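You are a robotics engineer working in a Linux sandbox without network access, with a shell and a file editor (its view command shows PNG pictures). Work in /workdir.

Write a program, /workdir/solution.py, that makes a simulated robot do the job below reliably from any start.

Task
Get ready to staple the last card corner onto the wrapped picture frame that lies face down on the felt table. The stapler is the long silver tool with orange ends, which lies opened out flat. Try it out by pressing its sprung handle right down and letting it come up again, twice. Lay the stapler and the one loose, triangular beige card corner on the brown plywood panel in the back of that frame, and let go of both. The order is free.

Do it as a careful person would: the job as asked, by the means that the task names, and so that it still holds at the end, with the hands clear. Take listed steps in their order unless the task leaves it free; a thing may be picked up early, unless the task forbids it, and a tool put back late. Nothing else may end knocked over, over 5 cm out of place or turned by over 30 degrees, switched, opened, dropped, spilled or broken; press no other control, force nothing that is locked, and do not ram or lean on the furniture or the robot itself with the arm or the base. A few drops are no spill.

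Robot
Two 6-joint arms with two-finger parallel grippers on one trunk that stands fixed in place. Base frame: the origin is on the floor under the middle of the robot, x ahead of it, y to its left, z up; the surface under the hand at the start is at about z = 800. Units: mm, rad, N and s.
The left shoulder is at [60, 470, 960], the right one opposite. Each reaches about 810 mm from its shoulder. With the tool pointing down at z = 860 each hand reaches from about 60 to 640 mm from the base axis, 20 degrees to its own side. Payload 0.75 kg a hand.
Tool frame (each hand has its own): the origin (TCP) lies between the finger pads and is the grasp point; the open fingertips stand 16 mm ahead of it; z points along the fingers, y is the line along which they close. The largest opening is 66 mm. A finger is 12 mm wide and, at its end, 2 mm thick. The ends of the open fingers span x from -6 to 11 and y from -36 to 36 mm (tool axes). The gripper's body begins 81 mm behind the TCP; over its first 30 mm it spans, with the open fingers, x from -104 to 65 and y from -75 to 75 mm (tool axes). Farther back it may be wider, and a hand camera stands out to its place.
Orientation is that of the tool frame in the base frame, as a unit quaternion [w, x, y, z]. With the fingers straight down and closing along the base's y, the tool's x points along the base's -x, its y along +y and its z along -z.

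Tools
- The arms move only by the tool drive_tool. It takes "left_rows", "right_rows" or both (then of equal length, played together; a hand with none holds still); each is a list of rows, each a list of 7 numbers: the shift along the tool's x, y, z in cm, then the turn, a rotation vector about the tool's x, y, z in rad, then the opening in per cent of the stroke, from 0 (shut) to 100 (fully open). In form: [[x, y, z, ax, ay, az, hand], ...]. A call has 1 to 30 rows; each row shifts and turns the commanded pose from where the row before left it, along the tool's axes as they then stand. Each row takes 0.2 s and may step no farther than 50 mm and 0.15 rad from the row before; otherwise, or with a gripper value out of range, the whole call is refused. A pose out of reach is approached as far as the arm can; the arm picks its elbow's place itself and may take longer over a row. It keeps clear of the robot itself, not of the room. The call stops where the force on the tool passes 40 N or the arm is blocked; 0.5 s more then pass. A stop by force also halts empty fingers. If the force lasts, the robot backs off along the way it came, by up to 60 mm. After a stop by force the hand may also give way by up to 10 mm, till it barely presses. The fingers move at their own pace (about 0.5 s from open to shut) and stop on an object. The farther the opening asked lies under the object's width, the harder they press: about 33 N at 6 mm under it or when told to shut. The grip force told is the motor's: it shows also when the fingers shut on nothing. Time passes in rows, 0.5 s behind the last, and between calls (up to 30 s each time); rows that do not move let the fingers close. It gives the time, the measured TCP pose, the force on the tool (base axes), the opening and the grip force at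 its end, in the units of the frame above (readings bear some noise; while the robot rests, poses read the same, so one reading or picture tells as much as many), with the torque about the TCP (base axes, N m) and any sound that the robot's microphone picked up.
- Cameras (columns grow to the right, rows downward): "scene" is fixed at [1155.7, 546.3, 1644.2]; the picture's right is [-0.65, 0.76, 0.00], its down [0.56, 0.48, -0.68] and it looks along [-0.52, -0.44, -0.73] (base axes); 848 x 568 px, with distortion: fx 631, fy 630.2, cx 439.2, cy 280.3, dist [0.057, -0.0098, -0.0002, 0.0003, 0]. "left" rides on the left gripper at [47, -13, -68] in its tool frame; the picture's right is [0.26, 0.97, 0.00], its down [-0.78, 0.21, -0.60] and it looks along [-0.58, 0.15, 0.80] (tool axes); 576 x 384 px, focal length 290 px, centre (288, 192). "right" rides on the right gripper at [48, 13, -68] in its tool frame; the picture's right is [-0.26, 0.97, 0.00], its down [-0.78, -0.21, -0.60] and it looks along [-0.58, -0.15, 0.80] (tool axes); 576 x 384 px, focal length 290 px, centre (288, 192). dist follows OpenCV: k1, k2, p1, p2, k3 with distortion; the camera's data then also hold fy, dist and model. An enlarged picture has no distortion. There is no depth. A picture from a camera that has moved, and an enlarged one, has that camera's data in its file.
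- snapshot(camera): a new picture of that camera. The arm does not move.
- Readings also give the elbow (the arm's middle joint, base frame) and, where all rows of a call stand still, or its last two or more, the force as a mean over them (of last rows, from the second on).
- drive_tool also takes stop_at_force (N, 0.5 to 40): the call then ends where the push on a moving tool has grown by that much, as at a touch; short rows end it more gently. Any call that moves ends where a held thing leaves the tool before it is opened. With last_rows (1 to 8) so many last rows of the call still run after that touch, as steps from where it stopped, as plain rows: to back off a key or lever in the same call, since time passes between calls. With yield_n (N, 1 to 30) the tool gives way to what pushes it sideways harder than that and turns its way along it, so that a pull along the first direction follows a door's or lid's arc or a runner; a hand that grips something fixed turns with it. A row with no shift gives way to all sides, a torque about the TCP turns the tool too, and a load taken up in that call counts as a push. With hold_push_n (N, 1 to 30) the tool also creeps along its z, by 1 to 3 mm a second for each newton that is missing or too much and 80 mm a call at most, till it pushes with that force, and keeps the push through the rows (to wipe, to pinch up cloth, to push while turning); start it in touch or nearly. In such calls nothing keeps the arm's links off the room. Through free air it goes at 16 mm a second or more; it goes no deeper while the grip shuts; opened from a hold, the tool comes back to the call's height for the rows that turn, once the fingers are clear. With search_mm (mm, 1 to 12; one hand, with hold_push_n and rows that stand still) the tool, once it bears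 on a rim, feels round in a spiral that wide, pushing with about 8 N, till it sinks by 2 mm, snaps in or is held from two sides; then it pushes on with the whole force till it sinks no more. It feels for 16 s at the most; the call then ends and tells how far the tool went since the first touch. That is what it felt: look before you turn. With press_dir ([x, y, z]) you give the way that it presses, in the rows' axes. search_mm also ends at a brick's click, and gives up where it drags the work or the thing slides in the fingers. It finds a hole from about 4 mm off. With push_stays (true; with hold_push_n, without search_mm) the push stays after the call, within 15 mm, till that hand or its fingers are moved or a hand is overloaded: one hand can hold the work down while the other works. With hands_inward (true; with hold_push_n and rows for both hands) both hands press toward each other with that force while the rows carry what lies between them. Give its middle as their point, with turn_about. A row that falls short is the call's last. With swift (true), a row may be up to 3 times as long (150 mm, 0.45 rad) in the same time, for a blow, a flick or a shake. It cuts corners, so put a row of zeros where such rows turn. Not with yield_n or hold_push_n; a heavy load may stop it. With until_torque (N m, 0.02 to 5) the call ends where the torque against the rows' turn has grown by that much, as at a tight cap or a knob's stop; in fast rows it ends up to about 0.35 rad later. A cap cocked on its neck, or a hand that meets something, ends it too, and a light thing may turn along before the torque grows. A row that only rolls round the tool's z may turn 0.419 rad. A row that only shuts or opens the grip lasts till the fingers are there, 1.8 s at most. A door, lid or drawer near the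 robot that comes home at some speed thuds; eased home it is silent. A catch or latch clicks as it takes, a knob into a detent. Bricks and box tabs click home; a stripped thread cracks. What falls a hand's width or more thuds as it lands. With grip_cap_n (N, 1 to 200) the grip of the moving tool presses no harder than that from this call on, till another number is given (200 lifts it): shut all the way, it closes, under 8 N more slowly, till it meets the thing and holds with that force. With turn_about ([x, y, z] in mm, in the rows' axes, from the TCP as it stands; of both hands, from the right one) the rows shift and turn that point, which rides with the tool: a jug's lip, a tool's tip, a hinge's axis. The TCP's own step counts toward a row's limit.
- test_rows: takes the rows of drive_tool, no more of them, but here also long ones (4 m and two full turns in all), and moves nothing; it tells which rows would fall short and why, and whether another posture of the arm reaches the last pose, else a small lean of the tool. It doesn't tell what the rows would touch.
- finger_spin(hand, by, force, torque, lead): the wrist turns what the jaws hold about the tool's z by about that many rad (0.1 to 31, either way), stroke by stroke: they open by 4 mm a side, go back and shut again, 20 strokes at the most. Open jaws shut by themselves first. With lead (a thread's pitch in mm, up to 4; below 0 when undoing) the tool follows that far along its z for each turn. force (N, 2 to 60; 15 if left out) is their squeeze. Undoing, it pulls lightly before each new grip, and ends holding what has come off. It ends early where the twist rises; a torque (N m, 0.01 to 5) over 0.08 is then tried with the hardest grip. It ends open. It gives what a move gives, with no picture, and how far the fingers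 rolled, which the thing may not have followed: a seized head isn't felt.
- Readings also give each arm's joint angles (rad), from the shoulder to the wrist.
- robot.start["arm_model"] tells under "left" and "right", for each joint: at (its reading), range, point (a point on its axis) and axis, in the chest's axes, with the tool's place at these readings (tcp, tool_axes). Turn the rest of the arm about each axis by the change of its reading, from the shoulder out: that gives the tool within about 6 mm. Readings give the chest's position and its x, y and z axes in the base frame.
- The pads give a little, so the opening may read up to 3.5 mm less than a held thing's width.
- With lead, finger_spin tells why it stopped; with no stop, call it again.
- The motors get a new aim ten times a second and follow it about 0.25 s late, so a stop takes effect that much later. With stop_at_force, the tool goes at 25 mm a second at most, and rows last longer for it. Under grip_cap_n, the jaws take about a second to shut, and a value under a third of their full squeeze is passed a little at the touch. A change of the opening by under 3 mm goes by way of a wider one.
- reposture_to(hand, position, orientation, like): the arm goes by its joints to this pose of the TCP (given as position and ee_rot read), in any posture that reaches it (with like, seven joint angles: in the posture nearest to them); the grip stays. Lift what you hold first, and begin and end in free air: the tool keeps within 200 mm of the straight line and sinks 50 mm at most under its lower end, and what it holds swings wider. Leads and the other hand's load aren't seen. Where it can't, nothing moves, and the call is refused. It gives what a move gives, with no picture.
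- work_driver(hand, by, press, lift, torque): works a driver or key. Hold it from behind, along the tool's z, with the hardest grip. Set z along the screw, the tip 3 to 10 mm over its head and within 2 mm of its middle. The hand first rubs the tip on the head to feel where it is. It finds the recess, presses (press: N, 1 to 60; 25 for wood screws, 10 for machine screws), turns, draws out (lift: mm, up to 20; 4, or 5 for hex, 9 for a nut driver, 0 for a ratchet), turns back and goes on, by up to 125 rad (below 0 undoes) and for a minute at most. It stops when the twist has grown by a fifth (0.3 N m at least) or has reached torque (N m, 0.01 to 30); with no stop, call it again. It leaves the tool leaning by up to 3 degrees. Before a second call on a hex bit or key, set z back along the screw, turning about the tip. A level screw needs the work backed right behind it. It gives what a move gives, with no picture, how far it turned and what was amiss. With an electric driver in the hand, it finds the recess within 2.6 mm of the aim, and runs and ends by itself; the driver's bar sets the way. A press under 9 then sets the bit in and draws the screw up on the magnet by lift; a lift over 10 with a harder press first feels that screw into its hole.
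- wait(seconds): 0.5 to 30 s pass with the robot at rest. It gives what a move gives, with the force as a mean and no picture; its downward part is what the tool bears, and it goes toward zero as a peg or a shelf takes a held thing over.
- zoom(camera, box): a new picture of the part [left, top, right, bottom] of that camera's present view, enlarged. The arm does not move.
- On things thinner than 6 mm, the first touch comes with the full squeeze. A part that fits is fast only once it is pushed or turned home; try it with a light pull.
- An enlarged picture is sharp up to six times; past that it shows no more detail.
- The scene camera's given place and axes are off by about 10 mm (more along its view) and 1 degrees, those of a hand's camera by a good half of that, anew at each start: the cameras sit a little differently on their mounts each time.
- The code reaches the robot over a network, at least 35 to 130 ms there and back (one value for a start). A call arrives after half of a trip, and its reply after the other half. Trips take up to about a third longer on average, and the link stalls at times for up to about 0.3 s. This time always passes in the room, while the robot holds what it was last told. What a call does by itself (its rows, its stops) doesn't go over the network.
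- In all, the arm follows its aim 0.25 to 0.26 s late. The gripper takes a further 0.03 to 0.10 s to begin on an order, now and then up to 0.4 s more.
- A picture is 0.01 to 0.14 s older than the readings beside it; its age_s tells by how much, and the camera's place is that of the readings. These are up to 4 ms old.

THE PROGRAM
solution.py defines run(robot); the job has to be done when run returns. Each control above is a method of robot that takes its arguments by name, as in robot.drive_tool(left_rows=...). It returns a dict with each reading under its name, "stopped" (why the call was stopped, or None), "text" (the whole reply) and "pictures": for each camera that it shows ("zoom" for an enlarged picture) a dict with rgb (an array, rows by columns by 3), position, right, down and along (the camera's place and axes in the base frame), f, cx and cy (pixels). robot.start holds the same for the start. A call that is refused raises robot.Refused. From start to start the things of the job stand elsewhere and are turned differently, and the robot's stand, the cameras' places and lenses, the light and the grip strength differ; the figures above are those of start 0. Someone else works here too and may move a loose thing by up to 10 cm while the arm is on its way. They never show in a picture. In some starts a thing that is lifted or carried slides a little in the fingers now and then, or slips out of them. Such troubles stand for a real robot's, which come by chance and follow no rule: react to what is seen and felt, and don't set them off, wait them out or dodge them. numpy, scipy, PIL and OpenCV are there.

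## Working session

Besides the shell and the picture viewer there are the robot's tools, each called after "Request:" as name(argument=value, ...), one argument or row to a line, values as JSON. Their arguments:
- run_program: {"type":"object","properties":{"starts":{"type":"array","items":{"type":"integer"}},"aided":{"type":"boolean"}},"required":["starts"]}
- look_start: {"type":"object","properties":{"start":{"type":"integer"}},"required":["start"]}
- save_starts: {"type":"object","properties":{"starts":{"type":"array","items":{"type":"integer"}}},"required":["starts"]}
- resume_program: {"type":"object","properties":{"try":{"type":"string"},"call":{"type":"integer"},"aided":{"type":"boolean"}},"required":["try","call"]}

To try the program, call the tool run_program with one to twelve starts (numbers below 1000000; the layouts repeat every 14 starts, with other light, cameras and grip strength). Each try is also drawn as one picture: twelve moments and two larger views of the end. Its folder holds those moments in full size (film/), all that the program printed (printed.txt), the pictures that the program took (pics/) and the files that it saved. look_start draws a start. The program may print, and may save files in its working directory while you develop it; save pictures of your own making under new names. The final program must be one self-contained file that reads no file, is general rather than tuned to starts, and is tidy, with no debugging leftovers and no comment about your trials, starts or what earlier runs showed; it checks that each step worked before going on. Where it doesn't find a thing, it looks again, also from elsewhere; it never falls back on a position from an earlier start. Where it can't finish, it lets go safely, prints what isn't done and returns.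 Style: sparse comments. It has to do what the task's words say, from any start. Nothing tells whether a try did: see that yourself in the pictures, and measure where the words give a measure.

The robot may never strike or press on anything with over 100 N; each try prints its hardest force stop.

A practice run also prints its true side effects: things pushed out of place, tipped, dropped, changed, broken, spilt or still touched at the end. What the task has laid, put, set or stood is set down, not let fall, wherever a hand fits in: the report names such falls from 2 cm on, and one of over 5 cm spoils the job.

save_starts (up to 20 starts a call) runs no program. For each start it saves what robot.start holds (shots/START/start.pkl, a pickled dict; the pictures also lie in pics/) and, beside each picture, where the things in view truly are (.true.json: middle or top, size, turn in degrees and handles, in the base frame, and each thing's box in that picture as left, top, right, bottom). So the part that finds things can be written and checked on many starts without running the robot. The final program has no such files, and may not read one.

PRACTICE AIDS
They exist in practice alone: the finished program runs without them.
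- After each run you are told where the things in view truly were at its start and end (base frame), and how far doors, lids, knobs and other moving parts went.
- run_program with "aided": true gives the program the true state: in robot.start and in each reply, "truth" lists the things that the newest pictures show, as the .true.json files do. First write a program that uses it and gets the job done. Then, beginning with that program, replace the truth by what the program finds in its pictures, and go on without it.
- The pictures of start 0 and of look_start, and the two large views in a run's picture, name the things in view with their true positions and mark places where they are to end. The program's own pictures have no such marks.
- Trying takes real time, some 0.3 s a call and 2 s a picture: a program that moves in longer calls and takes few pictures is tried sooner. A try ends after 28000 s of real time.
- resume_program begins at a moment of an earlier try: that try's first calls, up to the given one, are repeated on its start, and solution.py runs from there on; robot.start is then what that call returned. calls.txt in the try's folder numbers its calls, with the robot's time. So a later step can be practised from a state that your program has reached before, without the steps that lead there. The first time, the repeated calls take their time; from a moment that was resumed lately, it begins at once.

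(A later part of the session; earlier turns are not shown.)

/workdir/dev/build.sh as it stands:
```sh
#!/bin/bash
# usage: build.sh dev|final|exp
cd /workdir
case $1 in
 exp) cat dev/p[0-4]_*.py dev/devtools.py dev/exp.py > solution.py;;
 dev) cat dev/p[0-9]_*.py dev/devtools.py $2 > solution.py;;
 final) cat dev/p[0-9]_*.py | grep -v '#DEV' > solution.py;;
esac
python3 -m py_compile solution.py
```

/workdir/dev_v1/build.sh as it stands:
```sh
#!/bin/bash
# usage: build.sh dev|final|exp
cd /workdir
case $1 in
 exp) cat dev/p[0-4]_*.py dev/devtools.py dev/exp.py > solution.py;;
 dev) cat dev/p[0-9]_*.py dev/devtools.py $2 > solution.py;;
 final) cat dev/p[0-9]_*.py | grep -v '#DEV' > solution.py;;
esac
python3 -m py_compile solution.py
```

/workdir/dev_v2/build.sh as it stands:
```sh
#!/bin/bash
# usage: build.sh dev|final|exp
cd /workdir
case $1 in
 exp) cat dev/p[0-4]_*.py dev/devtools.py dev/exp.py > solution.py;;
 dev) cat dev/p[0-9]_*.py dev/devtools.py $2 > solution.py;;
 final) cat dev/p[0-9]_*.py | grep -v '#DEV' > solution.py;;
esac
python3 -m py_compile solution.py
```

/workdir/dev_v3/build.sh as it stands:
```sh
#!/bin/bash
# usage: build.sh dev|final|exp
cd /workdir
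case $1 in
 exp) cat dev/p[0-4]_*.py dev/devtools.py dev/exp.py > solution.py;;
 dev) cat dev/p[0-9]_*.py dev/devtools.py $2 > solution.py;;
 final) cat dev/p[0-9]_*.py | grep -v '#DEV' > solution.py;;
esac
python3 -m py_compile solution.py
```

```bash
cd /workdir && md5sum solution.py && cp solution.py /tmp/solution_027.py && dev/build.sh final && python3 dev/lint.py; md5sum solution.py; wc -l solution.py; diff /tmp/solution_027.py solution.py; grep -n "#" solution.py | head -60
```

```text
1bd649f369c63ace28e2d88fe3231145  solution.py
unused {'_', 'steel', '__matmul__', '__init__', 'run'}
undefined {'itemgetter', 'contextlib', 'Rotation', 'cv2', 'trouble', 'np', 'itertools'}
panel_in {'self'}
confirm {'self'}
seen_in_hand {'self'}
holds {'self'}
0 big gaps; 1372 lines
0029b3c9168791cf85273ea36f23d399  solution.py
1372 solution.py
1106c1106,1107
<         if (2 * value + quality) / 3 < thing.rating - 0.15:
---
>         main_part = search(view, parts[:1], pose, 3, 0, 0)[0]
>         if (2 * value + quality) / 3 < thing.rating - 0.13 or main_part < 0.3:
20:# ---------------------------------------------------------------- geometry
139:# ---------------------------------------------------------------- shapes (convex parts, mm)
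149:# Stapler: origin on the table under the hinge, x toward the handle's orange cap.
156:# Card corner: origin on the table under the open side's middle, x along that side, y to the apex.
160:# Panel, as far as the tape leaves it bare: origin in its middle, x along its long side.
246:# ---------------------------------------------------------------- colours
278:# ---------------------------------------------------------------- matching shapes to pictures
374:    # The exact place is where the colour is half way from the inner to the outer one.
419:# ---------------------------------------------------------------- finding things
524:# ---------------------------------------------------------------- arms
535:    LEAST_BEND = 0.46                                 # of the elbow
536:    MAIN_STIFFNESS = np.array([60.0, 230.0, 200.0])   # N m / rad: pan, shoulder, elbow
537:    WRIST_STIFFNESS = np.array([10.4, 37.0])          # forearm roll, wrist bend
538:    # How far the aim has to lead each main joint when it turns back (first row) or forth.
785:# ---------------------------------------------------------------- planning
787:GRIP_HEIGHT = 21.5                    # of the TCP over a thing's underside
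788:CARRY_Z = TABLE_Z + 42 + GRIP_HEIGHT  # of the TCP: low, yet clear of all that lies on the table
789:LONG_LEAN = 39 * DEG                  # gives the reach that the panel needs
796:        self.trail = []   # where it was last seen closely, or where the hand may have left it
799:        self.leeway = 8   # how far it may reach over the tape round the panel
940:# ---------------------------------------------------------------- the job
954:    # ------------------------------------------------------------ getting about
975:    # ------------------------------------------------------------ looking
1123:    # ------------------------------------------------------------ handling
1249:    # ------------------------------------------------------------ the order of work
```

Request:
run_program(
  starts=[2013,2014,2015,2016,2017,2018,2019,2020,2021,2022,2023,2024],
  aided=false,
)

```text
start 2013: the program ran to its end; ended at 220 s after 109 calls; force stops 0; side effects: none; picture: runs/028_start2013/film.png
truly, at the start (base frame, mm): stapler handle middle [421.0, 235.0, 822.0], turned to -0.0 degrees (shut 0.0, open 8.0); stapler middle [409.0, 221.0, 805.0], turned 49.0 degrees; frame back top [860.0, 285.0, 821.0], turned -73.0 degrees; card corner middle [372.0, -12.0, 813.0], turned -53.0 degrees; stapler base middle [346.0, 149.0, 802.0], turned to 0.0 degrees (shut 170.0, open 0.0); screwdriver shaft middle [578.0, 190.0, 811.0], turned 3.0 degrees; cardboard strip middle [549.0, -165.0, 801.0], turned -90.0 degrees; screwdriver middle [579.0, 136.0, 812.0], turned 3.0 degrees
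truly, at the end (base frame, mm): stapler handle middle [718.0, 330.0, 843.0], turned to -0.0 degrees (shut 0.0, open 8.0); stapler middle [735.0, 336.0, 826.0], turned -163.0 degrees; frame back top [860.0, 285.0, 821.0], turned -73.0 degrees; card corner middle [745.0, 257.0, 835.0], turned 17.0 degrees; hanging cord middle [522.0, -367.0, 802.0]; wood screw middle [596.0, -448.0, 806.0], turned 25.0 degrees; wood screw middle [602.0, -427.0, 806.0], turned -50.0 degrees; screw tin middle [608.0, -442.0, 807.0], turned -90.0 degrees; wood screw middle [613.0, -430.0, 806.0], turned 102.0 degrees; picture hanger middle [591.0, -357.0, 807.0], turned -15.0 degrees; picture hanger middle [580.0, -299.0, 807.0], turned 30.0 degrees; screwdriver shaft middle [578.0, 190.0, 811.0], turned 3.0 degrees; cardboard strip middle [549.0, -165.0, 801.0], turned -90.0 degrees
truly, parts that move: stapler handle turns from 0 (shut) to 8 (open) degrees: -0 at the start, -0 to 8 on the way, -0 at the end; stapler base turns from 170 (shut) to 0 (open) degrees: 0 at the start, 0 to 1.3 on the way, -0 at the end
Looking again, since the stapler is not where it was.

start 2014: the program ran to its end; ended at 198 s after 97 calls; force stops 0; side effects: none; picture: runs/028_start2014/film.png
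truly, at the start (base frame, mm): stapler handle middle [366.0, 104.0, 822.0], turned to -0.0 degrees (shut 0.0, open 8.0); stapler middle [376.0, 120.0, 805.0], turned -120.0 degrees; frame back top [860.0, 285.0, 821.0], turned -73.0 degrees; card corner middle [337.0, -12.0, 813.0], turned 166.0 degrees; stapler base middle [423.0, 203.0, 802.0], turned to 0.0 degrees (shut 170.0, open 0.0); cardboard strip middle [549.0, -165.0, 801.0], turned -90.0 degrees; screwdriver shaft middle [578.0, 191.0, 811.0], turned 3.0 degrees; screwdriver middle [579.0, 136.0, 812.0], turned 3.0 degrees; picture hanger middle [580.0, -299.0, 807.0], turned 30.0 degrees; hanging cord middle [522.0, -367.0, 802.0]; cardboard strip middle [720.0, -93.0, 801.0], turned -90.0 degrees; picture hanger middle [591.0, -357.0, 807.0], turned -15.0 degrees
truly, at the end (base frame, mm): stapler handle middle [711.0, 340.0, 843.0], turned to -0.0 degrees (shut 0.0, open 8.0); stapler middle [728.0, 345.0, 826.0], turned -162.0 degrees; frame back top [860.0, 285.0, 821.0], turned -73.0 degrees; card corner middle [734.0, 279.0, 835.0], turned 17.0 degrees; hanging cord middle [522.0, -367.0, 802.0]; wood screw middle [596.0, -448.0, 806.0], turned 25.0 degrees; wood screw middle [602.0, -427.0, 806.0], turned -50.0 degrees; screw tin middle [608.0, -442.0, 807.0], turned -90.0 degrees; wood screw middle [613.0, -430.0, 806.0], turned 102.0 degrees; picture hanger middle [591.0, -357.0, 807.0], turned -15.0 degrees; picture hanger middle [580.0, -299.0, 807.0], turned 30.0 degrees; screwdriver shaft middle [578.0, 191.0, 811.0], turned 3.0 degrees; cardboard strip middle [549.0, -165.0, 801.0], turned -90.0 degrees
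truly, parts that move: stapler handle turns from 0 (shut) to 8 (open) degrees: -0 at the start, -0 to 8 on the way, -0 at the end; stapler base turns from 170 (shut) to 0 (open) degrees: 0 at the start, 0 to 0.3 on the way, -0 at the end

start 2015: the program ran to its end; ended at 207 s after 100 calls; force stops 0; side effects: none; picture: runs/028_start2015/film.png
truly, at the start (base frame, mm): stapler handle middle [347.0, 115.0, 822.0], turned to -0.0 degrees (shut 0.0, open 8.0); stapler middle [365.0, 114.0, 805.0], turned 176.0 degrees; frame back top [860.0, 285.0, 821.0], turned -73.0 degrees; card corner middle [402.0, 40.0, 813.0], turned 53.0 degrees; stapler base middle [460.0, 107.0, 802.0], turned to 0.0 degrees (shut 170.0, open 0.0); cardboard strip middle [549.0, -165.0, 801.0], turned -90.0 degrees; screwdriver middle [579.0, 136.0, 812.0], turned 3.0 degrees; screwdriver shaft middle [578.0, 190.0, 811.0], turned 3.0 degrees; hanging cord middle [522.0, -367.0, 802.0]; cardboard strip middle [720.0, -93.0, 801.0], turned -90.0 degrees
truly, at the end (base frame, mm): stapler handle middle [713.0, 338.0, 843.0], turned to -0.0 degrees (shut 0.0, open 8.0); stapler middle [731.0, 343.0, 826.0], turned -163.0 degrees; frame back top [860.0, 285.0, 821.0], turned -73.0 degrees; card corner middle [740.0, 272.0, 835.0], turned 16.0 degrees; hanging cord middle [522.0, -367.0, 802.0]; wood screw middle [602.0, -427.0, 806.0], turned -50.0 degrees; screw tin middle [608.0, -442.0, 807.0], turned -90.0 degrees; picture hanger middle [591.0, -357.0, 807.0], turned -15.0 degrees; wood screw middle [613.0, -430.0, 806.0], turned 102.0 degrees; screwdriver shaft middle [578.0, 190.0, 811.0], turned 3.0 degrees; cardboard strip middle [549.0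, -165.0, 801.0], turned -90.0 degrees
truly, parts that move: stapler handle turns from 0 (shut) to 8 (open) degrees: -0 at the start, -0 to 8 on the way, -0 at the end; stapler base turns from 170 (shut) to 0 (open) degrees: 0 at the start, 0 to 0.3 on the way, -0 at the end
Looking again, since the left arm's move was broken off (stopped in row 10 (left hand): the held thing left the tool; the commanded pose is now the measured one).

start 2016: the program ran to its end; ended at 284 s after 143 calls; force stops 0; side effects: none; picture: runs/028_start2016/film.png
truly, at the start (base frame, mm): stapler handle middle [402.0, -29.0, 822.0], turned to -0.0 degrees (shut 0.0, open 8.0); stapler middle [420.0, -23.0, 805.0], turned -163.0 degrees; frame back top [860.0, 285.0, 821.0], turned -73.0 degrees; card corner middle [358.0, 145.0, 813.0], turned 39.0 degrees; screwdriver shaft middle [578.0, 190.0, 811.0], turned 3.0 degrees; screwdriver middle [579.0, 136.0, 812.0], turned 3.0 degrees; stapler base middle [511.0, 4.0, 802.0], turned to 0.0 degrees (shut 170.0, open 0.0); cardboard strip middle [549.0, -165.0, 801.0], turned -90.0 degrees
truly, at the end (base frame, mm): stapler handle middle [701.0, 329.0, 843.0], turned to -0.0 degrees (shut 0.0, open 8.0); stapler middle [719.0, 333.0, 826.0], turned -168.0 degrees; frame back top [860.0, 285.0, 821.0], turned -73.0 degrees; card corner middle [730.0, 271.0, 835.0], turned 16.0 degrees; hanging cord middle [522.0, -367.0, 802.0]; screw tin middle [608.0, -442.0, 807.0], turned -90.0 degrees; screwdriver shaft middle [578.0, 190.0, 811.0], turned 3.0 degrees; cardboard strip middle [549.0, -165.0, 801.0], turned -90.0 degrees
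truly, parts that move: stapler handle turns from 0 (shut) to 8 (open) degrees: -0 at the start, -0 to 8 on the way, -0 at the end; stapler base turns from 170 (shut) to 0 (open) degrees: 0 at the start, 0 to 0.3 on the way, -0 at the end
Looking again, since the stapler is not where it was.

start 2017: the program ran to its end; ended at 200 s after 100 calls; force stops 0; side effects: none; picture: runs/028_start2017/film.png
truly, at the start (base frame, mm): stapler handle middle [374.0, 139.0, 822.0], turned to -0.0 degrees (shut 0.0, open 8.0); stapler middle [391.0, 148.0, 805.0], turned -154.0 degrees; frame back top [860.0, 285.0, 821.0], turned -73.0 degrees; card corner middle [327.0, -37.0, 813.0], turned 121.0 degrees; cardboard strip middle [549.0, -165.0, 801.0], turned -90.0 degrees; stapler base middle [477.0, 190.0, 802.0], turned to 0.0 degrees (shut 170.0, open 0.0); screwdriver middle [579.0, 136.0, 812.0], turned 3.0 degrees; screwdriver shaft middle [578.0, 191.0, 811.0], turned 3.0 degrees; picture hanger middle [580.0, -299.0, 807.0], turned 30.0 degrees; hanging cord middle [522.0, -367.0, 802.0]; cardboard strip middle [720.0, -93.0, 801.0], turned -90.0 degrees; picture hanger middle [591.0, -357.0, 807.0], turned -15.0 degrees
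truly, at the end (base frame, mm): stapler handle middle [704.0, 334.0, 843.0], turned to -0.0 degrees (shut 0.0, open 8.0); stapler middle [721.0, 340.0, 826.0], turned -162.0 degrees; frame back top [860.0, 285.0, 821.0], turned -73.0 degrees; card corner middle [742.0, 273.0, 835.0], turned 22.0 degrees; hanging cord middle [522.0, -367.0, 802.0]; wood screw middle [596.0, -448.0, 806.0], turned 25.0 degrees; wood screw middle [602.0, -427.0, 806.0], turned -50.0 degrees; screw tin middle [608.0, -442.0, 807.0], turned -90.0 degrees; picture hanger middle [591.0, -357.0, 807.0], turned -15.0 degrees; wood screw middle [613.0, -430.0, 806.0], turned 102.0 degrees; picture hanger middle [580.0, -299.0, 807.0], turned 30.0 degrees; screwdriver shaft middle [578.0, 191.0, 811.0], turned 3.0 degrees; cardboard strip middle [549.0, -165.0, 801.0], turned -90.0 degrees
truly, parts that move: stapler handle turns from 0 (shut) to 8 (open) degrees: -0 at the start, -0 to 8 on the way, -0 at the end; stapler base turns from 170 (shut) to 0 (open) degrees: 0 at the start, 0 to 0.3 on the way, -0 at the end

start 2018: the program ran to its end; ended at 235 s after 111 calls; force stops 0; side effects: none; picture: runs/028_start2018/film.png
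truly, at the start (base frame, mm): stapler handle middle [446.0, 52.0, 822.0], turned to -0.0 degrees (shut 0.0, open 8.0); stapler middle [447.0, 71.0, 805.0], turned -93.0 degrees; frame back top [860.0, 285.0, 821.0], turned -73.0 degrees; card corner middle [380.0, 96.0, 813.0], turned 172.0 degrees; stapler base middle [452.0, 166.0, 802.0], turned to 0.0 degrees (shut 170.0, open 0.0); screwdriver shaft middle [578.0, 191.0, 811.0], turned 3.0 degrees; screwdriver middle [579.0, 136.0, 812.0], turned 3.0 degrees; cardboard strip middle [549.0, -165.0, 801.0], turned -90.0 degrees
truly, at the end (base frame, mm): stapler handle middle [708.0, 339.0, 843.0], turned to -0.0 degrees (shut 0.0, open 8.0); stapler middle [726.0, 344.0, 826.0], turned -163.0 degrees; frame back top [860.0, 285.0, 821.0], turned -73.0 degrees; card corner middle [734.0, 274.0, 835.0], turned 17.0 degrees; hanging cord middle [522.0, -367.0, 802.0]; wood screw middle [602.0, -427.0, 806.0], turned -50.0 degrees; screw tin middle [608.0, -442.0, 807.0], turned -90.0 degrees; picture hanger middle [591.0, -357.0, 807.0], turned -15.0 degrees; wood screw middle [613.0, -430.0, 806.0], turned 102.0 degrees; screwdriver shaft middle [578.0, 191.0, 811.0], turned 3.0 degrees; cardboard strip middle [549.0, -165.0, 801.0], turned -90.0 degrees
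truly, parts that move: stapler handle turns from 0 (shut) to 8 (open) degrees: -0 at the start, -0 to 8 on the way, -0 at the end; stapler base turns from 170 (shut) to 0 (open) degrees: 0 at the start, 0 to 0.3 on the way, -0 at the end

start 2019: the program ran to its end; ended at 200 s after 101 calls; force stops 0; side effects: none; picture: runs/028_start2019/film.png
truly, at the start (base frame, mm): stapler handle middle [408.0, 92.0, 822.0], turned to -0.0 degrees (shut 0.0, open 8.0); stapler middle [422.0, 80.0, 805.0], turned 137.0 degrees; frame back top [860.0, 285.0, 821.0], turned -73.0 degrees; card corner middle [312.0, 29.0, 813.0], turned 170.0 degrees; stapler base middle [491.0, 14.0, 802.0], turned to 0.0 degrees (shut 170.0, open 0.0); cardboard strip middle [549.0, -165.0, 801.0], turned -90.0 degrees; screwdriver shaft middle [578.0, 190.0, 811.0], turned 3.0 degrees; screwdriver middle [579.0, 136.0, 812.0], turned 3.0 degrees; picture hanger middle [580.0, -299.0, 807.0], turned 30.0 degrees; hanging cord middle [522.0, -367.0, 802.0]; picture hanger middle [591.0, -357.0, 807.0], turned -15.0 degrees; cardboard strip middle [720.0, -93.0, 801.0], turned -90.0 degrees
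truly, at the end (base frame, mm): stapler handle middle [714.0, 339.0, 843.0], turned to -0.0 degrees (shut 0.0, open 8.0); stapler middle [732.0, 344.0, 826.0], turned -163.0 degrees; frame back top [860.0, 285.0, 821.0], turned -73.0 degrees; card corner middle [746.0, 278.0, 835.0], turned 16.0 degrees; hanging cord middle [522.0, -367.0, 802.0]; wood screw middle [596.0, -448.0, 806.0], turned 25.0 degrees; wood screw middle [602.0, -427.0, 806.0], turned -50.0 degrees; screw tin middle [608.0, -442.0, 807.0], turned -90.0 degrees; picture hanger middle [591.0, -357.0, 807.0], turned -15.0 degrees; wood screw middle [613.0, -430.0, 806.0], turned 102.0 degrees; wood screw middle [620.0, -460.0, 806.0], turned -179.0 degrees; picture hanger middle [580.0, -299.0, 807.0], turned 30.0 degrees; screwdriver shaft middle [578.0, 190.0, 811.0], turned 3.0 degrees; cardboard strip middle [549.0, -165.0, 801.0], turned -90.0 degrees
truly, parts that move: stapler handle turns from 0 (shut) to 8 (open) degrees: -0 at the start, -0 to 8 on the way, -0 at the end; stapler base turns from 170 (shut) to 0 (open) degrees: 0 at the start, 0 to 0.7 on the way, -0 at the end

start 2020: the program ran to its end; ended at 212 s after 107 calls; force stops 0; side effects: none; picture: runs/028_start2020/film.png
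truly, at the start (base frame, mm): stapler handle middle [401.0, -45.0, 822.0], turned to -0.0 degrees (shut 0.0, open 8.0); stapler middle [419.0, -41.0, 805.0], turned -168.0 degrees; frame back top [860.0, 285.0, 821.0], turned -73.0 degrees; card corner middle [267.0, -26.0, 813.0], turned -177.0 degrees; stapler base middle [512.0, -22.0, 802.0], turned to 0.0 degrees (shut 170.0, open 0.0); cardboard strip middle [549.0, -165.0, 801.0], turned -90.0 degrees; screwdriver middle [579.0, 136.0, 812.0], turned 3.0 degrees; screwdriver shaft middle [578.0, 190.0, 811.0], turned 3.0 degrees; picture hanger middle [580.0, -299.0, 807.0], turned 30.0 degrees; hanging cord middle [522.0, -367.0, 802.0]; cardboard strip middle [720.0, -93.0, 801.0], turned -90.0 degrees; picture hanger middle [591.0, -357.0, 807.0], turned -15.0 degrees
truly, at the end (base frame, mm): stapler handle middle [715.0, 330.0, 843.0], turned to -0.0 degrees (shut 0.0, open 8.0); stapler middle [733.0, 336.0, 826.0], turned -162.0 degrees; frame back top [860.0, 285.0, 821.0], turned -73.0 degrees; card corner middle [735.0, 263.0, 835.0], turned 17.0 degrees; hanging cord middle [522.0, -367.0, 802.0]; wood screw middle [596.0, -448.0, 806.0], turned 25.0 degrees; wood screw middle [602.0, -427.0, 806.0], turned -50.0 degrees; screw tin middle [608.0, -442.0, 807.0], turned -90.0 degrees; picture hanger middle [591.0, -357.0, 807.0], turned -15.0 degrees; wood screw middle [613.0, -430.0, 806.0], turned 102.0 degrees; picture hanger middle [580.0, -299.0, 807.0], turned 30.0 degrees; screwdriver shaft middle [578.0, 190.0, 811.0], turned 3.0 degrees; cardboard strip middle [549.0, -165.0, 801.0], turned -90.0 degrees
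truly, parts that move: stapler handle turns from 0 (shut) to 8 (open) degrees: -0 at the start, -0 to 8 on the way, -0 at the end; stapler base turns from 170 (shut) to 0 (open) degrees: 0 at the start, 0 to 0.2 on the way, -0 at the end

start 2021: the program ran to its end; ended at 240 s after 110 calls; force stops 0; side effects: none; picture: runs/028_start2021/film.png
truly, at the start (base frame, mm): stapler handle middle [382.0, 24.0, 822.0], turned to -0.0 degrees (shut 0.0, open 8.0); stapler middle [382.0, 43.0, 805.0], turned -92.0 degrees; frame back top [860.0, 335.0, 821.0], turned -73.0 degrees; card corner middle [297.0, 186.0, 813.0], turned -44.0 degrees; stapler base middle [386.0, 138.0, 802.0], turned to 0.0 degrees (shut 170.0, open 0.0); cardboard strip middle [549.0, -115.0, 801.0], turned -90.0 degrees; screwdriver shaft middle [578.0, 240.0, 811.0], turned 3.0 degrees; screwdriver middle [579.0, 186.0, 812.0], turned 3.0 degrees; picture hanger middle [580.0, -249.0, 807.0], turned 30.0 degrees; hanging cord middle [522.0, -317.0, 802.0]; picture hanger middle [591.0, -307.0, 807.0], turned -15.0 degrees; cardboard strip middle [720.0, -43.0, 801.0], turned -90.0 degrees
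truly, at the end (base frame, mm): stapler handle middle [713.0, 386.0, 843.0], turned to -0.0 degrees (shut 0.0, open 8.0); stapler middle [731.0, 391.0, 826.0], turned -164.0 degrees; frame back top [860.0, 335.0, 821.0], turned -73.0 degrees; card corner middle [750.0, 301.0, 835.0], turned 16.0 degrees; hanging cord middle [522.0, -317.0, 802.0]; wood screw middle [596.0, -398.0, 806.0], turned 25.0 degrees; wood screw middle [602.0, -377.0, 806.0], turned -50.0 degrees; screw tin middle [608.0, -392.0, 807.0], turned -90.0 degrees; wood screw middle [620.0, -410.0, 806.0], turned -179.0 degrees; wood screw middle [613.0, -380.0, 806.0], turned 102.0 degrees; picture hanger middle [591.0, -307.0, 807.0], turned -15.0 degrees; screwdriver shaft middle [578.0, 240.0, 811.0], turned 3.0 degrees; picture hanger middle [580.0, -249.0, 807.0], turned 30.0 degrees; screwdriver middle [579.0, 186.0, 812.0], turned 3.0 degrees
truly, parts that move: stapler handle turns from 0 (shut) to 8 (open) degrees: -0 at the start, -0 to 8 on the way, -0 at the end; stapler base turns from 170 (shut) to 0 (open) degrees: 0 at the start, 0 to 0.6 on the way, -0 at the end
Looking again, since the left arm's move was broken off (stopped in row 10 (left hand): the held thing left the tool; the commanded pose is now the measured one).

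start 2022: the program ran to its end; ended at 239 s after 113 calls; force stops 0; side effects: none; picture: runs/028_start2022/film.png
truly, at the start (base frame, mm): stapler handle middle [503.0, -53.0, 822.0], turned to -0.0 degrees (shut 0.0, open 8.0); stapler middle [486.0, -44.0, 805.0], turned -26.0 degrees; frame back top [860.0, 285.0, 821.0], turned -73.0 degrees; card corner middle [269.0, 199.0, 813.0], turned 1.0 degrees; screwdriver shaft middle [578.0, 190.0, 811.0], turned 3.0 degrees; screwdriver middle [579.0, 136.0, 812.0], turned 3.0 degrees; hanging cord middle [522.0, -367.0, 802.0]
truly, at the end (base frame, mm): stapler handle middle [714.0, 330.0, 843.0], turned to -0.0 degrees (shut 0.0, open 8.0); stapler middle [732.0, 336.0, 826.0], turned -163.0 degrees; frame back top [860.0, 285.0, 821.0], turned -73.0 degrees; card corner middle [745.0, 265.0, 835.0], turned 23.0 degrees; hanging cord middle [522.0, -367.0, 802.0]; wood screw middle [596.0, -448.0, 806.0], turned 25.0 degrees; wood screw middle [602.0, -427.0, 806.0], turned -50.0 degrees; screw tin middle [608.0, -442.0, 807.0], turned -90.0 degrees; picture hanger middle [591.0, -357.0, 807.0], turned -15.0 degrees; wood screw middle [613.0, -430.0, 806.0], turned 102.0 degrees; picture hanger middle [580.0, -299.0, 807.0], turned 30.0 degrees; screwdriver shaft middle [578.0, 190.0, 811.0], turned 3.0 degrees; cardboard strip middle [549.0, -165.0, 801.0], turned -90.0 degrees
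truly, parts that move: stapler handle turns from 0 (shut) to 8 (open) degrees: -0 at the start, -0 to 8 on the way, -0 at the end; stapler base turns from 170 (shut) to 0 (open) degrees: 0 at the start, 0 to 0.3 on the way, -0 at the end

start 2023: the program ran to its end; ended at 363 s after 169 calls; force stops 0; side effects: none; picture: runs/028_start2023/film.png
truly, at the start (base frame, mm): stapler handle middle [481.0, -29.0, 822.0], turned to -0.0 degrees (shut 0.0, open 8.0); stapler middle [465.0, -19.0, 805.0], turned -32.0 degrees; frame back top [860.0, 285.0, 821.0], turned -73.0 degrees; card corner middle [339.0, -34.0, 813.0], turned -44.0 degrees; stapler base middle [384.0, 32.0, 802.0], turned to 0.0 degrees (shut 170.0, open 0.0); cardboard strip middle [549.0, -165.0, 801.0], turned -90.0 degrees; picture hanger middle [580.0, -299.0, 807.0], turned 30.0 degrees; screwdriver shaft middle [578.0, 191.0, 811.0], turned 3.0 degrees; hanging cord middle [522.0, -367.0, 802.0]; screwdriver middle [579.0, 136.0, 812.0], turned 3.0 degrees; picture hanger middle [591.0, -357.0, 807.0], turned -15.0 degrees; cardboard strip middle [720.0, -93.0, 801.0], turned -90.0 degrees
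truly, at the end (base frame, mm): stapler handle middle [725.0, 327.0, 843.0], turned to -0.0 degrees (shut 0.0, open 8.0); stapler middle [744.0, 329.0, 826.0], turned -173.0 degrees; frame back top [860.0, 285.0, 821.0], turned -73.0 degrees; card corner middle [740.0, 273.0, 835.0], turned 16.0 degrees; hanging cord middle [522.0, -367.0, 802.0]; wood screw middle [596.0, -448.0, 806.0], turned 25.0 degrees; wood screw middle [602.0, -427.0, 806.0], turned -50.0 degrees; screw tin middle [608.0, -442.0, 807.0], turned -90.0 degrees; picture hanger middle [591.0, -357.0, 807.0], turned -15.0 degrees; wood screw middle [613.0, -430.0, 806.0], turned 102.0 degrees; wood screw middle [620.0, -460.0, 806.0], turned -179.0 degrees; picture hanger middle [580.0, -299.0, 807.0], turned 30.0 degrees; screwdriver shaft middle [578.0, 191.0, 811.0], turned 3.0 degrees; cardboard strip middle [549.0, -165.0, 801.0], turned -90.0 degrees
truly, parts that move: stapler handle turns from 0 (shut) to 8 (open) degrees: -0 at the start, -0 to 8 on the way, -0 at the end; stapler base turns from 170 (shut) to 0 (open) degrees: 0 at the start, 0 to 1.3 on the way, -0 at the end
Looking again, since the stapler is not where it was.
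Looking again, since the stapler cannot be taken as things lie.
Looking again, since the right arm's move was broken off (stopped in row 10 (right hand): the held thing left the tool; the commanded pose is now the measured one).
Looking again, since the left arm's move was broken off (stopped in row 9 (left hand): the held thing left the tool; the commanded pose is now the measured one).

start 2024: the program ran to its end; ended at 205 s after 96 calls; force stops 0; side effects: none; picture: runs/028_start2024/film.png
truly, at the start (base frame, mm): stapler handle middle [436.0, 73.0, 822.0], turned to -0.0 degrees (shut 0.0, open 8.0); stapler middle [445.0, 90.0, 805.0], turned -116.0 degrees; frame back top [860.0, 285.0, 821.0], turned -73.0 degrees; card corner middle [353.0, -35.0, 813.0], turned -120.0 degrees; stapler base middle [487.0, 176.0, 802.0], turned to 0.0 degrees (shut 170.0, open 0.0); cardboard strip middle [549.0, -165.0, 801.0], turned -90.0 degrees; screwdriver shaft middle [578.0, 191.0, 811.0], turned 3.0 degrees; screwdriver middle [579.0, 136.0, 812.0], turned 3.0 degrees; picture hanger middle [580.0, -299.0, 807.0], turned 30.0 degrees; hanging cord middle [522.0, -367.0, 802.0]; picture hanger middle [591.0, -357.0, 807.0], turned -15.0 degrees; cardboard strip middle [720.0, -93.0, 801.0], turned -90.0 degrees
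truly, at the end (base frame, mm): stapler handle middle [712.0, 337.0, 843.0], turned to -0.0 degrees (shut 0.0, open 8.0); stapler middle [729.0, 342.0, 826.0], turned -163.0 degrees; frame back top [860.0, 285.0, 821.0], turned -73.0 degrees; card corner middle [739.0, 256.0, 835.0], turned -148.0 degrees; hanging cord middle [522.0, -367.0, 802.0]; wood screw middle [596.0, -448.0, 806.0], turned 25.0 degrees; wood screw middle [602.0, -427.0, 806.0], turned -50.0 degrees; screw tin middle [608.0, -442.0, 807.0], turned -90.0 degrees; picture hanger middle [591.0, -357.0, 807.0], turned -15.0 degrees; wood screw middle [613.0, -430.0, 806.0], turned 102.0 degrees; picture hanger middle [580.0, -299.0, 807.0], turned 30.0 degrees; screwdriver shaft middle [578.0, 191.0, 811.0], turned 3.0 degrees; cardboard strip middle [549.0, -165.0, 801.0], turned -90.0 degrees
truly, parts that move: stapler handle turns from 0 (shut) to 8 (open) degrees: -0 at the start, -0 to 8 on the way, -0 at the end; stapler base turns from 170 (shut) to 0 (open) degrees: 0 at the start, 0 to 0.3 on the way, -0 at the end
```

View /workdir/runs/028_start2023/film.png

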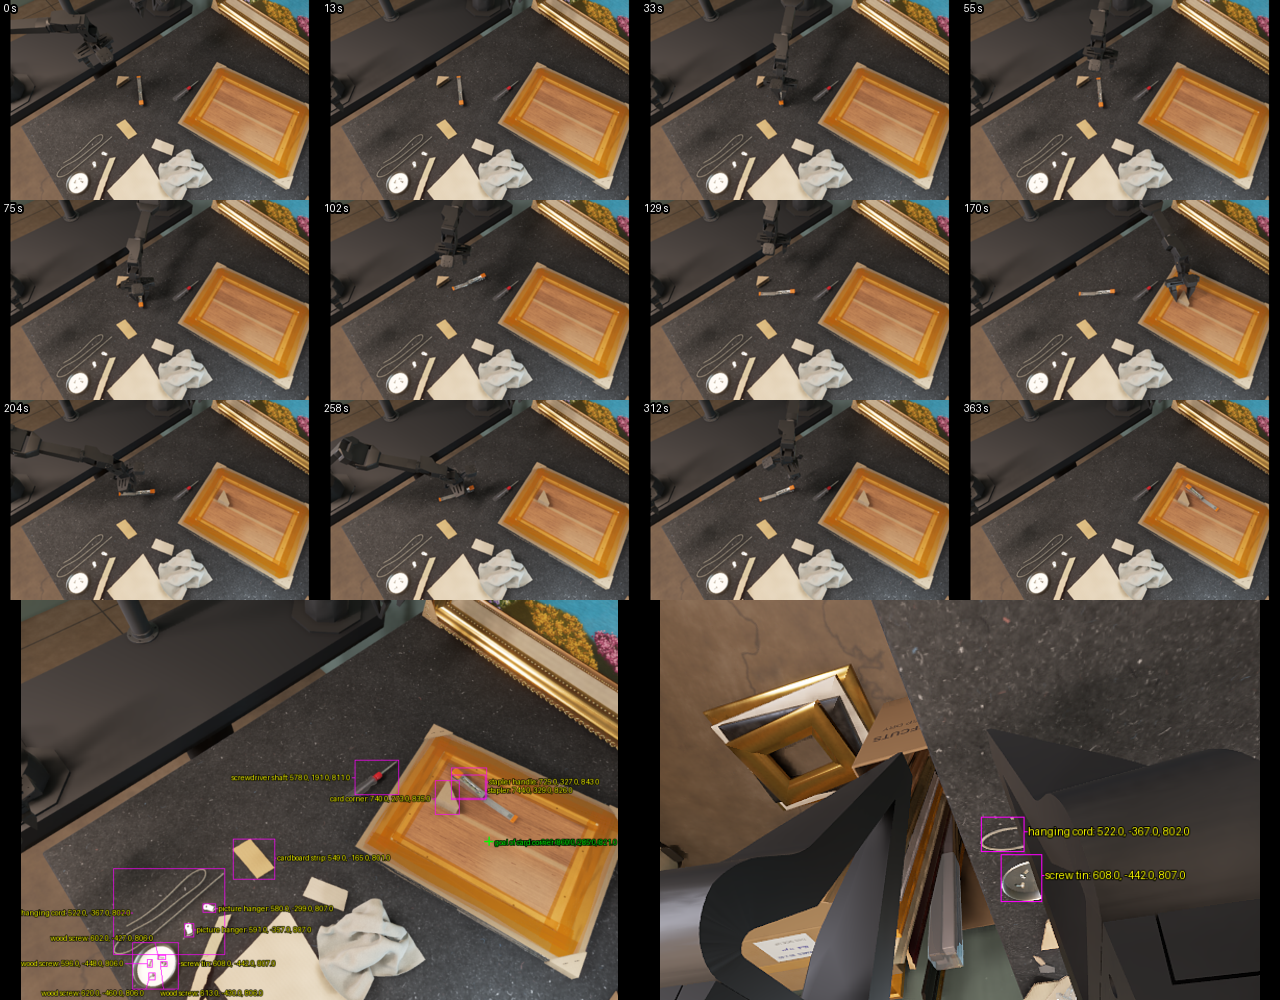

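```bash
cd /workdir && ls runs/028_start2023 runs/028_start2023/film; ls runs/028_start2023/pics | tail -12; head -50 runs/028_start2014/calls.txt | cut -c1-220; cat dev/mont.py
```

```text
runs/028_start2023:
calls.txt
film
film.png
pics
printed.txt
solution.py

runs/028_start2023/film:
00_0s.png
01_13s.png
02_33s.png
03_55s.png
04_75s.png
05_102s.png
06_129s.png
07_170s.png
08_204s.png
09_258s.png
10_312s.png
11_363s.png
179_left.json
179_left.png
185_left.json
185_left.png
189_left.json
189_left.png
200_left.json
200_left.png
202_scene.json
202_scene.png
203_zoom.json
203_zoom.png
1 2.0 s reposture_to
2 3.2 s reposture_to
3 3.3 s snapshot
4 8.4 s drive_tool
5 8.5 s snapshot
6 8.7 s snapshot
7 11.1 s reposture_to
8 11.2 s snapshot
9 12.3 s zoom
10 12.9 s snapshot
11 15.6 s zoom
12 20.3 s drive_tool
13 20.4 s snapshot
14 25.7 s drive_tool
15 25.7 s snapshot
16 27.9 s drive_tool
17 28.0 s snapshot
18 29.7 s drive_tool
19 30.9 s drive_tool
20 32.1 s drive_tool
21 33.1 s drive_tool
22 35.3 s drive_tool
23 35.4 s snapshot
24 37.1 s drive_tool
25 38.7 s drive_tool
26 39.9 s drive_tool
27 41.1 s drive_tool
28 42.1 s drive_tool
29 44.3 s drive_tool
30 44.4 s snapshot
31 46.7 s drive_tool
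32 48.9 s drive_tool
33 49.0 s snapshot
34 59.9 s drive_tool
35 60.0 s snapshot
36 65.5 s drive_tool
37 65.6 s snapshot
38 68.4 s drive_tool
39 70.7 s drive_tool
40 71.9 s drive_tool
41 72.0 s snapshot
42 74.9 s drive_tool
43 77.5 s drive_tool
44 77.6 s snapshot
45 82.5 s drive_tool
46 84.2 s drive_tool
47 86.2 s drive_tool
48 88.4 s drive_tool
49 90.5 s drive_tool
50 91.9 s drive_tool
import cv2,sys,numpy as np
def mont(ims,out,cols=3,w=576):
    h=int(w*2/3)
    ims=[cv2.resize(cv2.imread(i) if isinstance(i,str) else i,(w,h),interpolation=cv2.INTER_AREA) for i in ims]
    while len(ims)%cols: ims.append(np.zeros_like(ims[0]))
    cv2.imwrite(out,np.vstack([np.hstack(ims[i:i+cols]) for i in range(0,len(ims),cols)]))
if __name__=='__main__':
    mont(sys.argv[3:],'/workdir/tmp/a.png',int(sys.argv[1]),int(sys.argv[2]))
```

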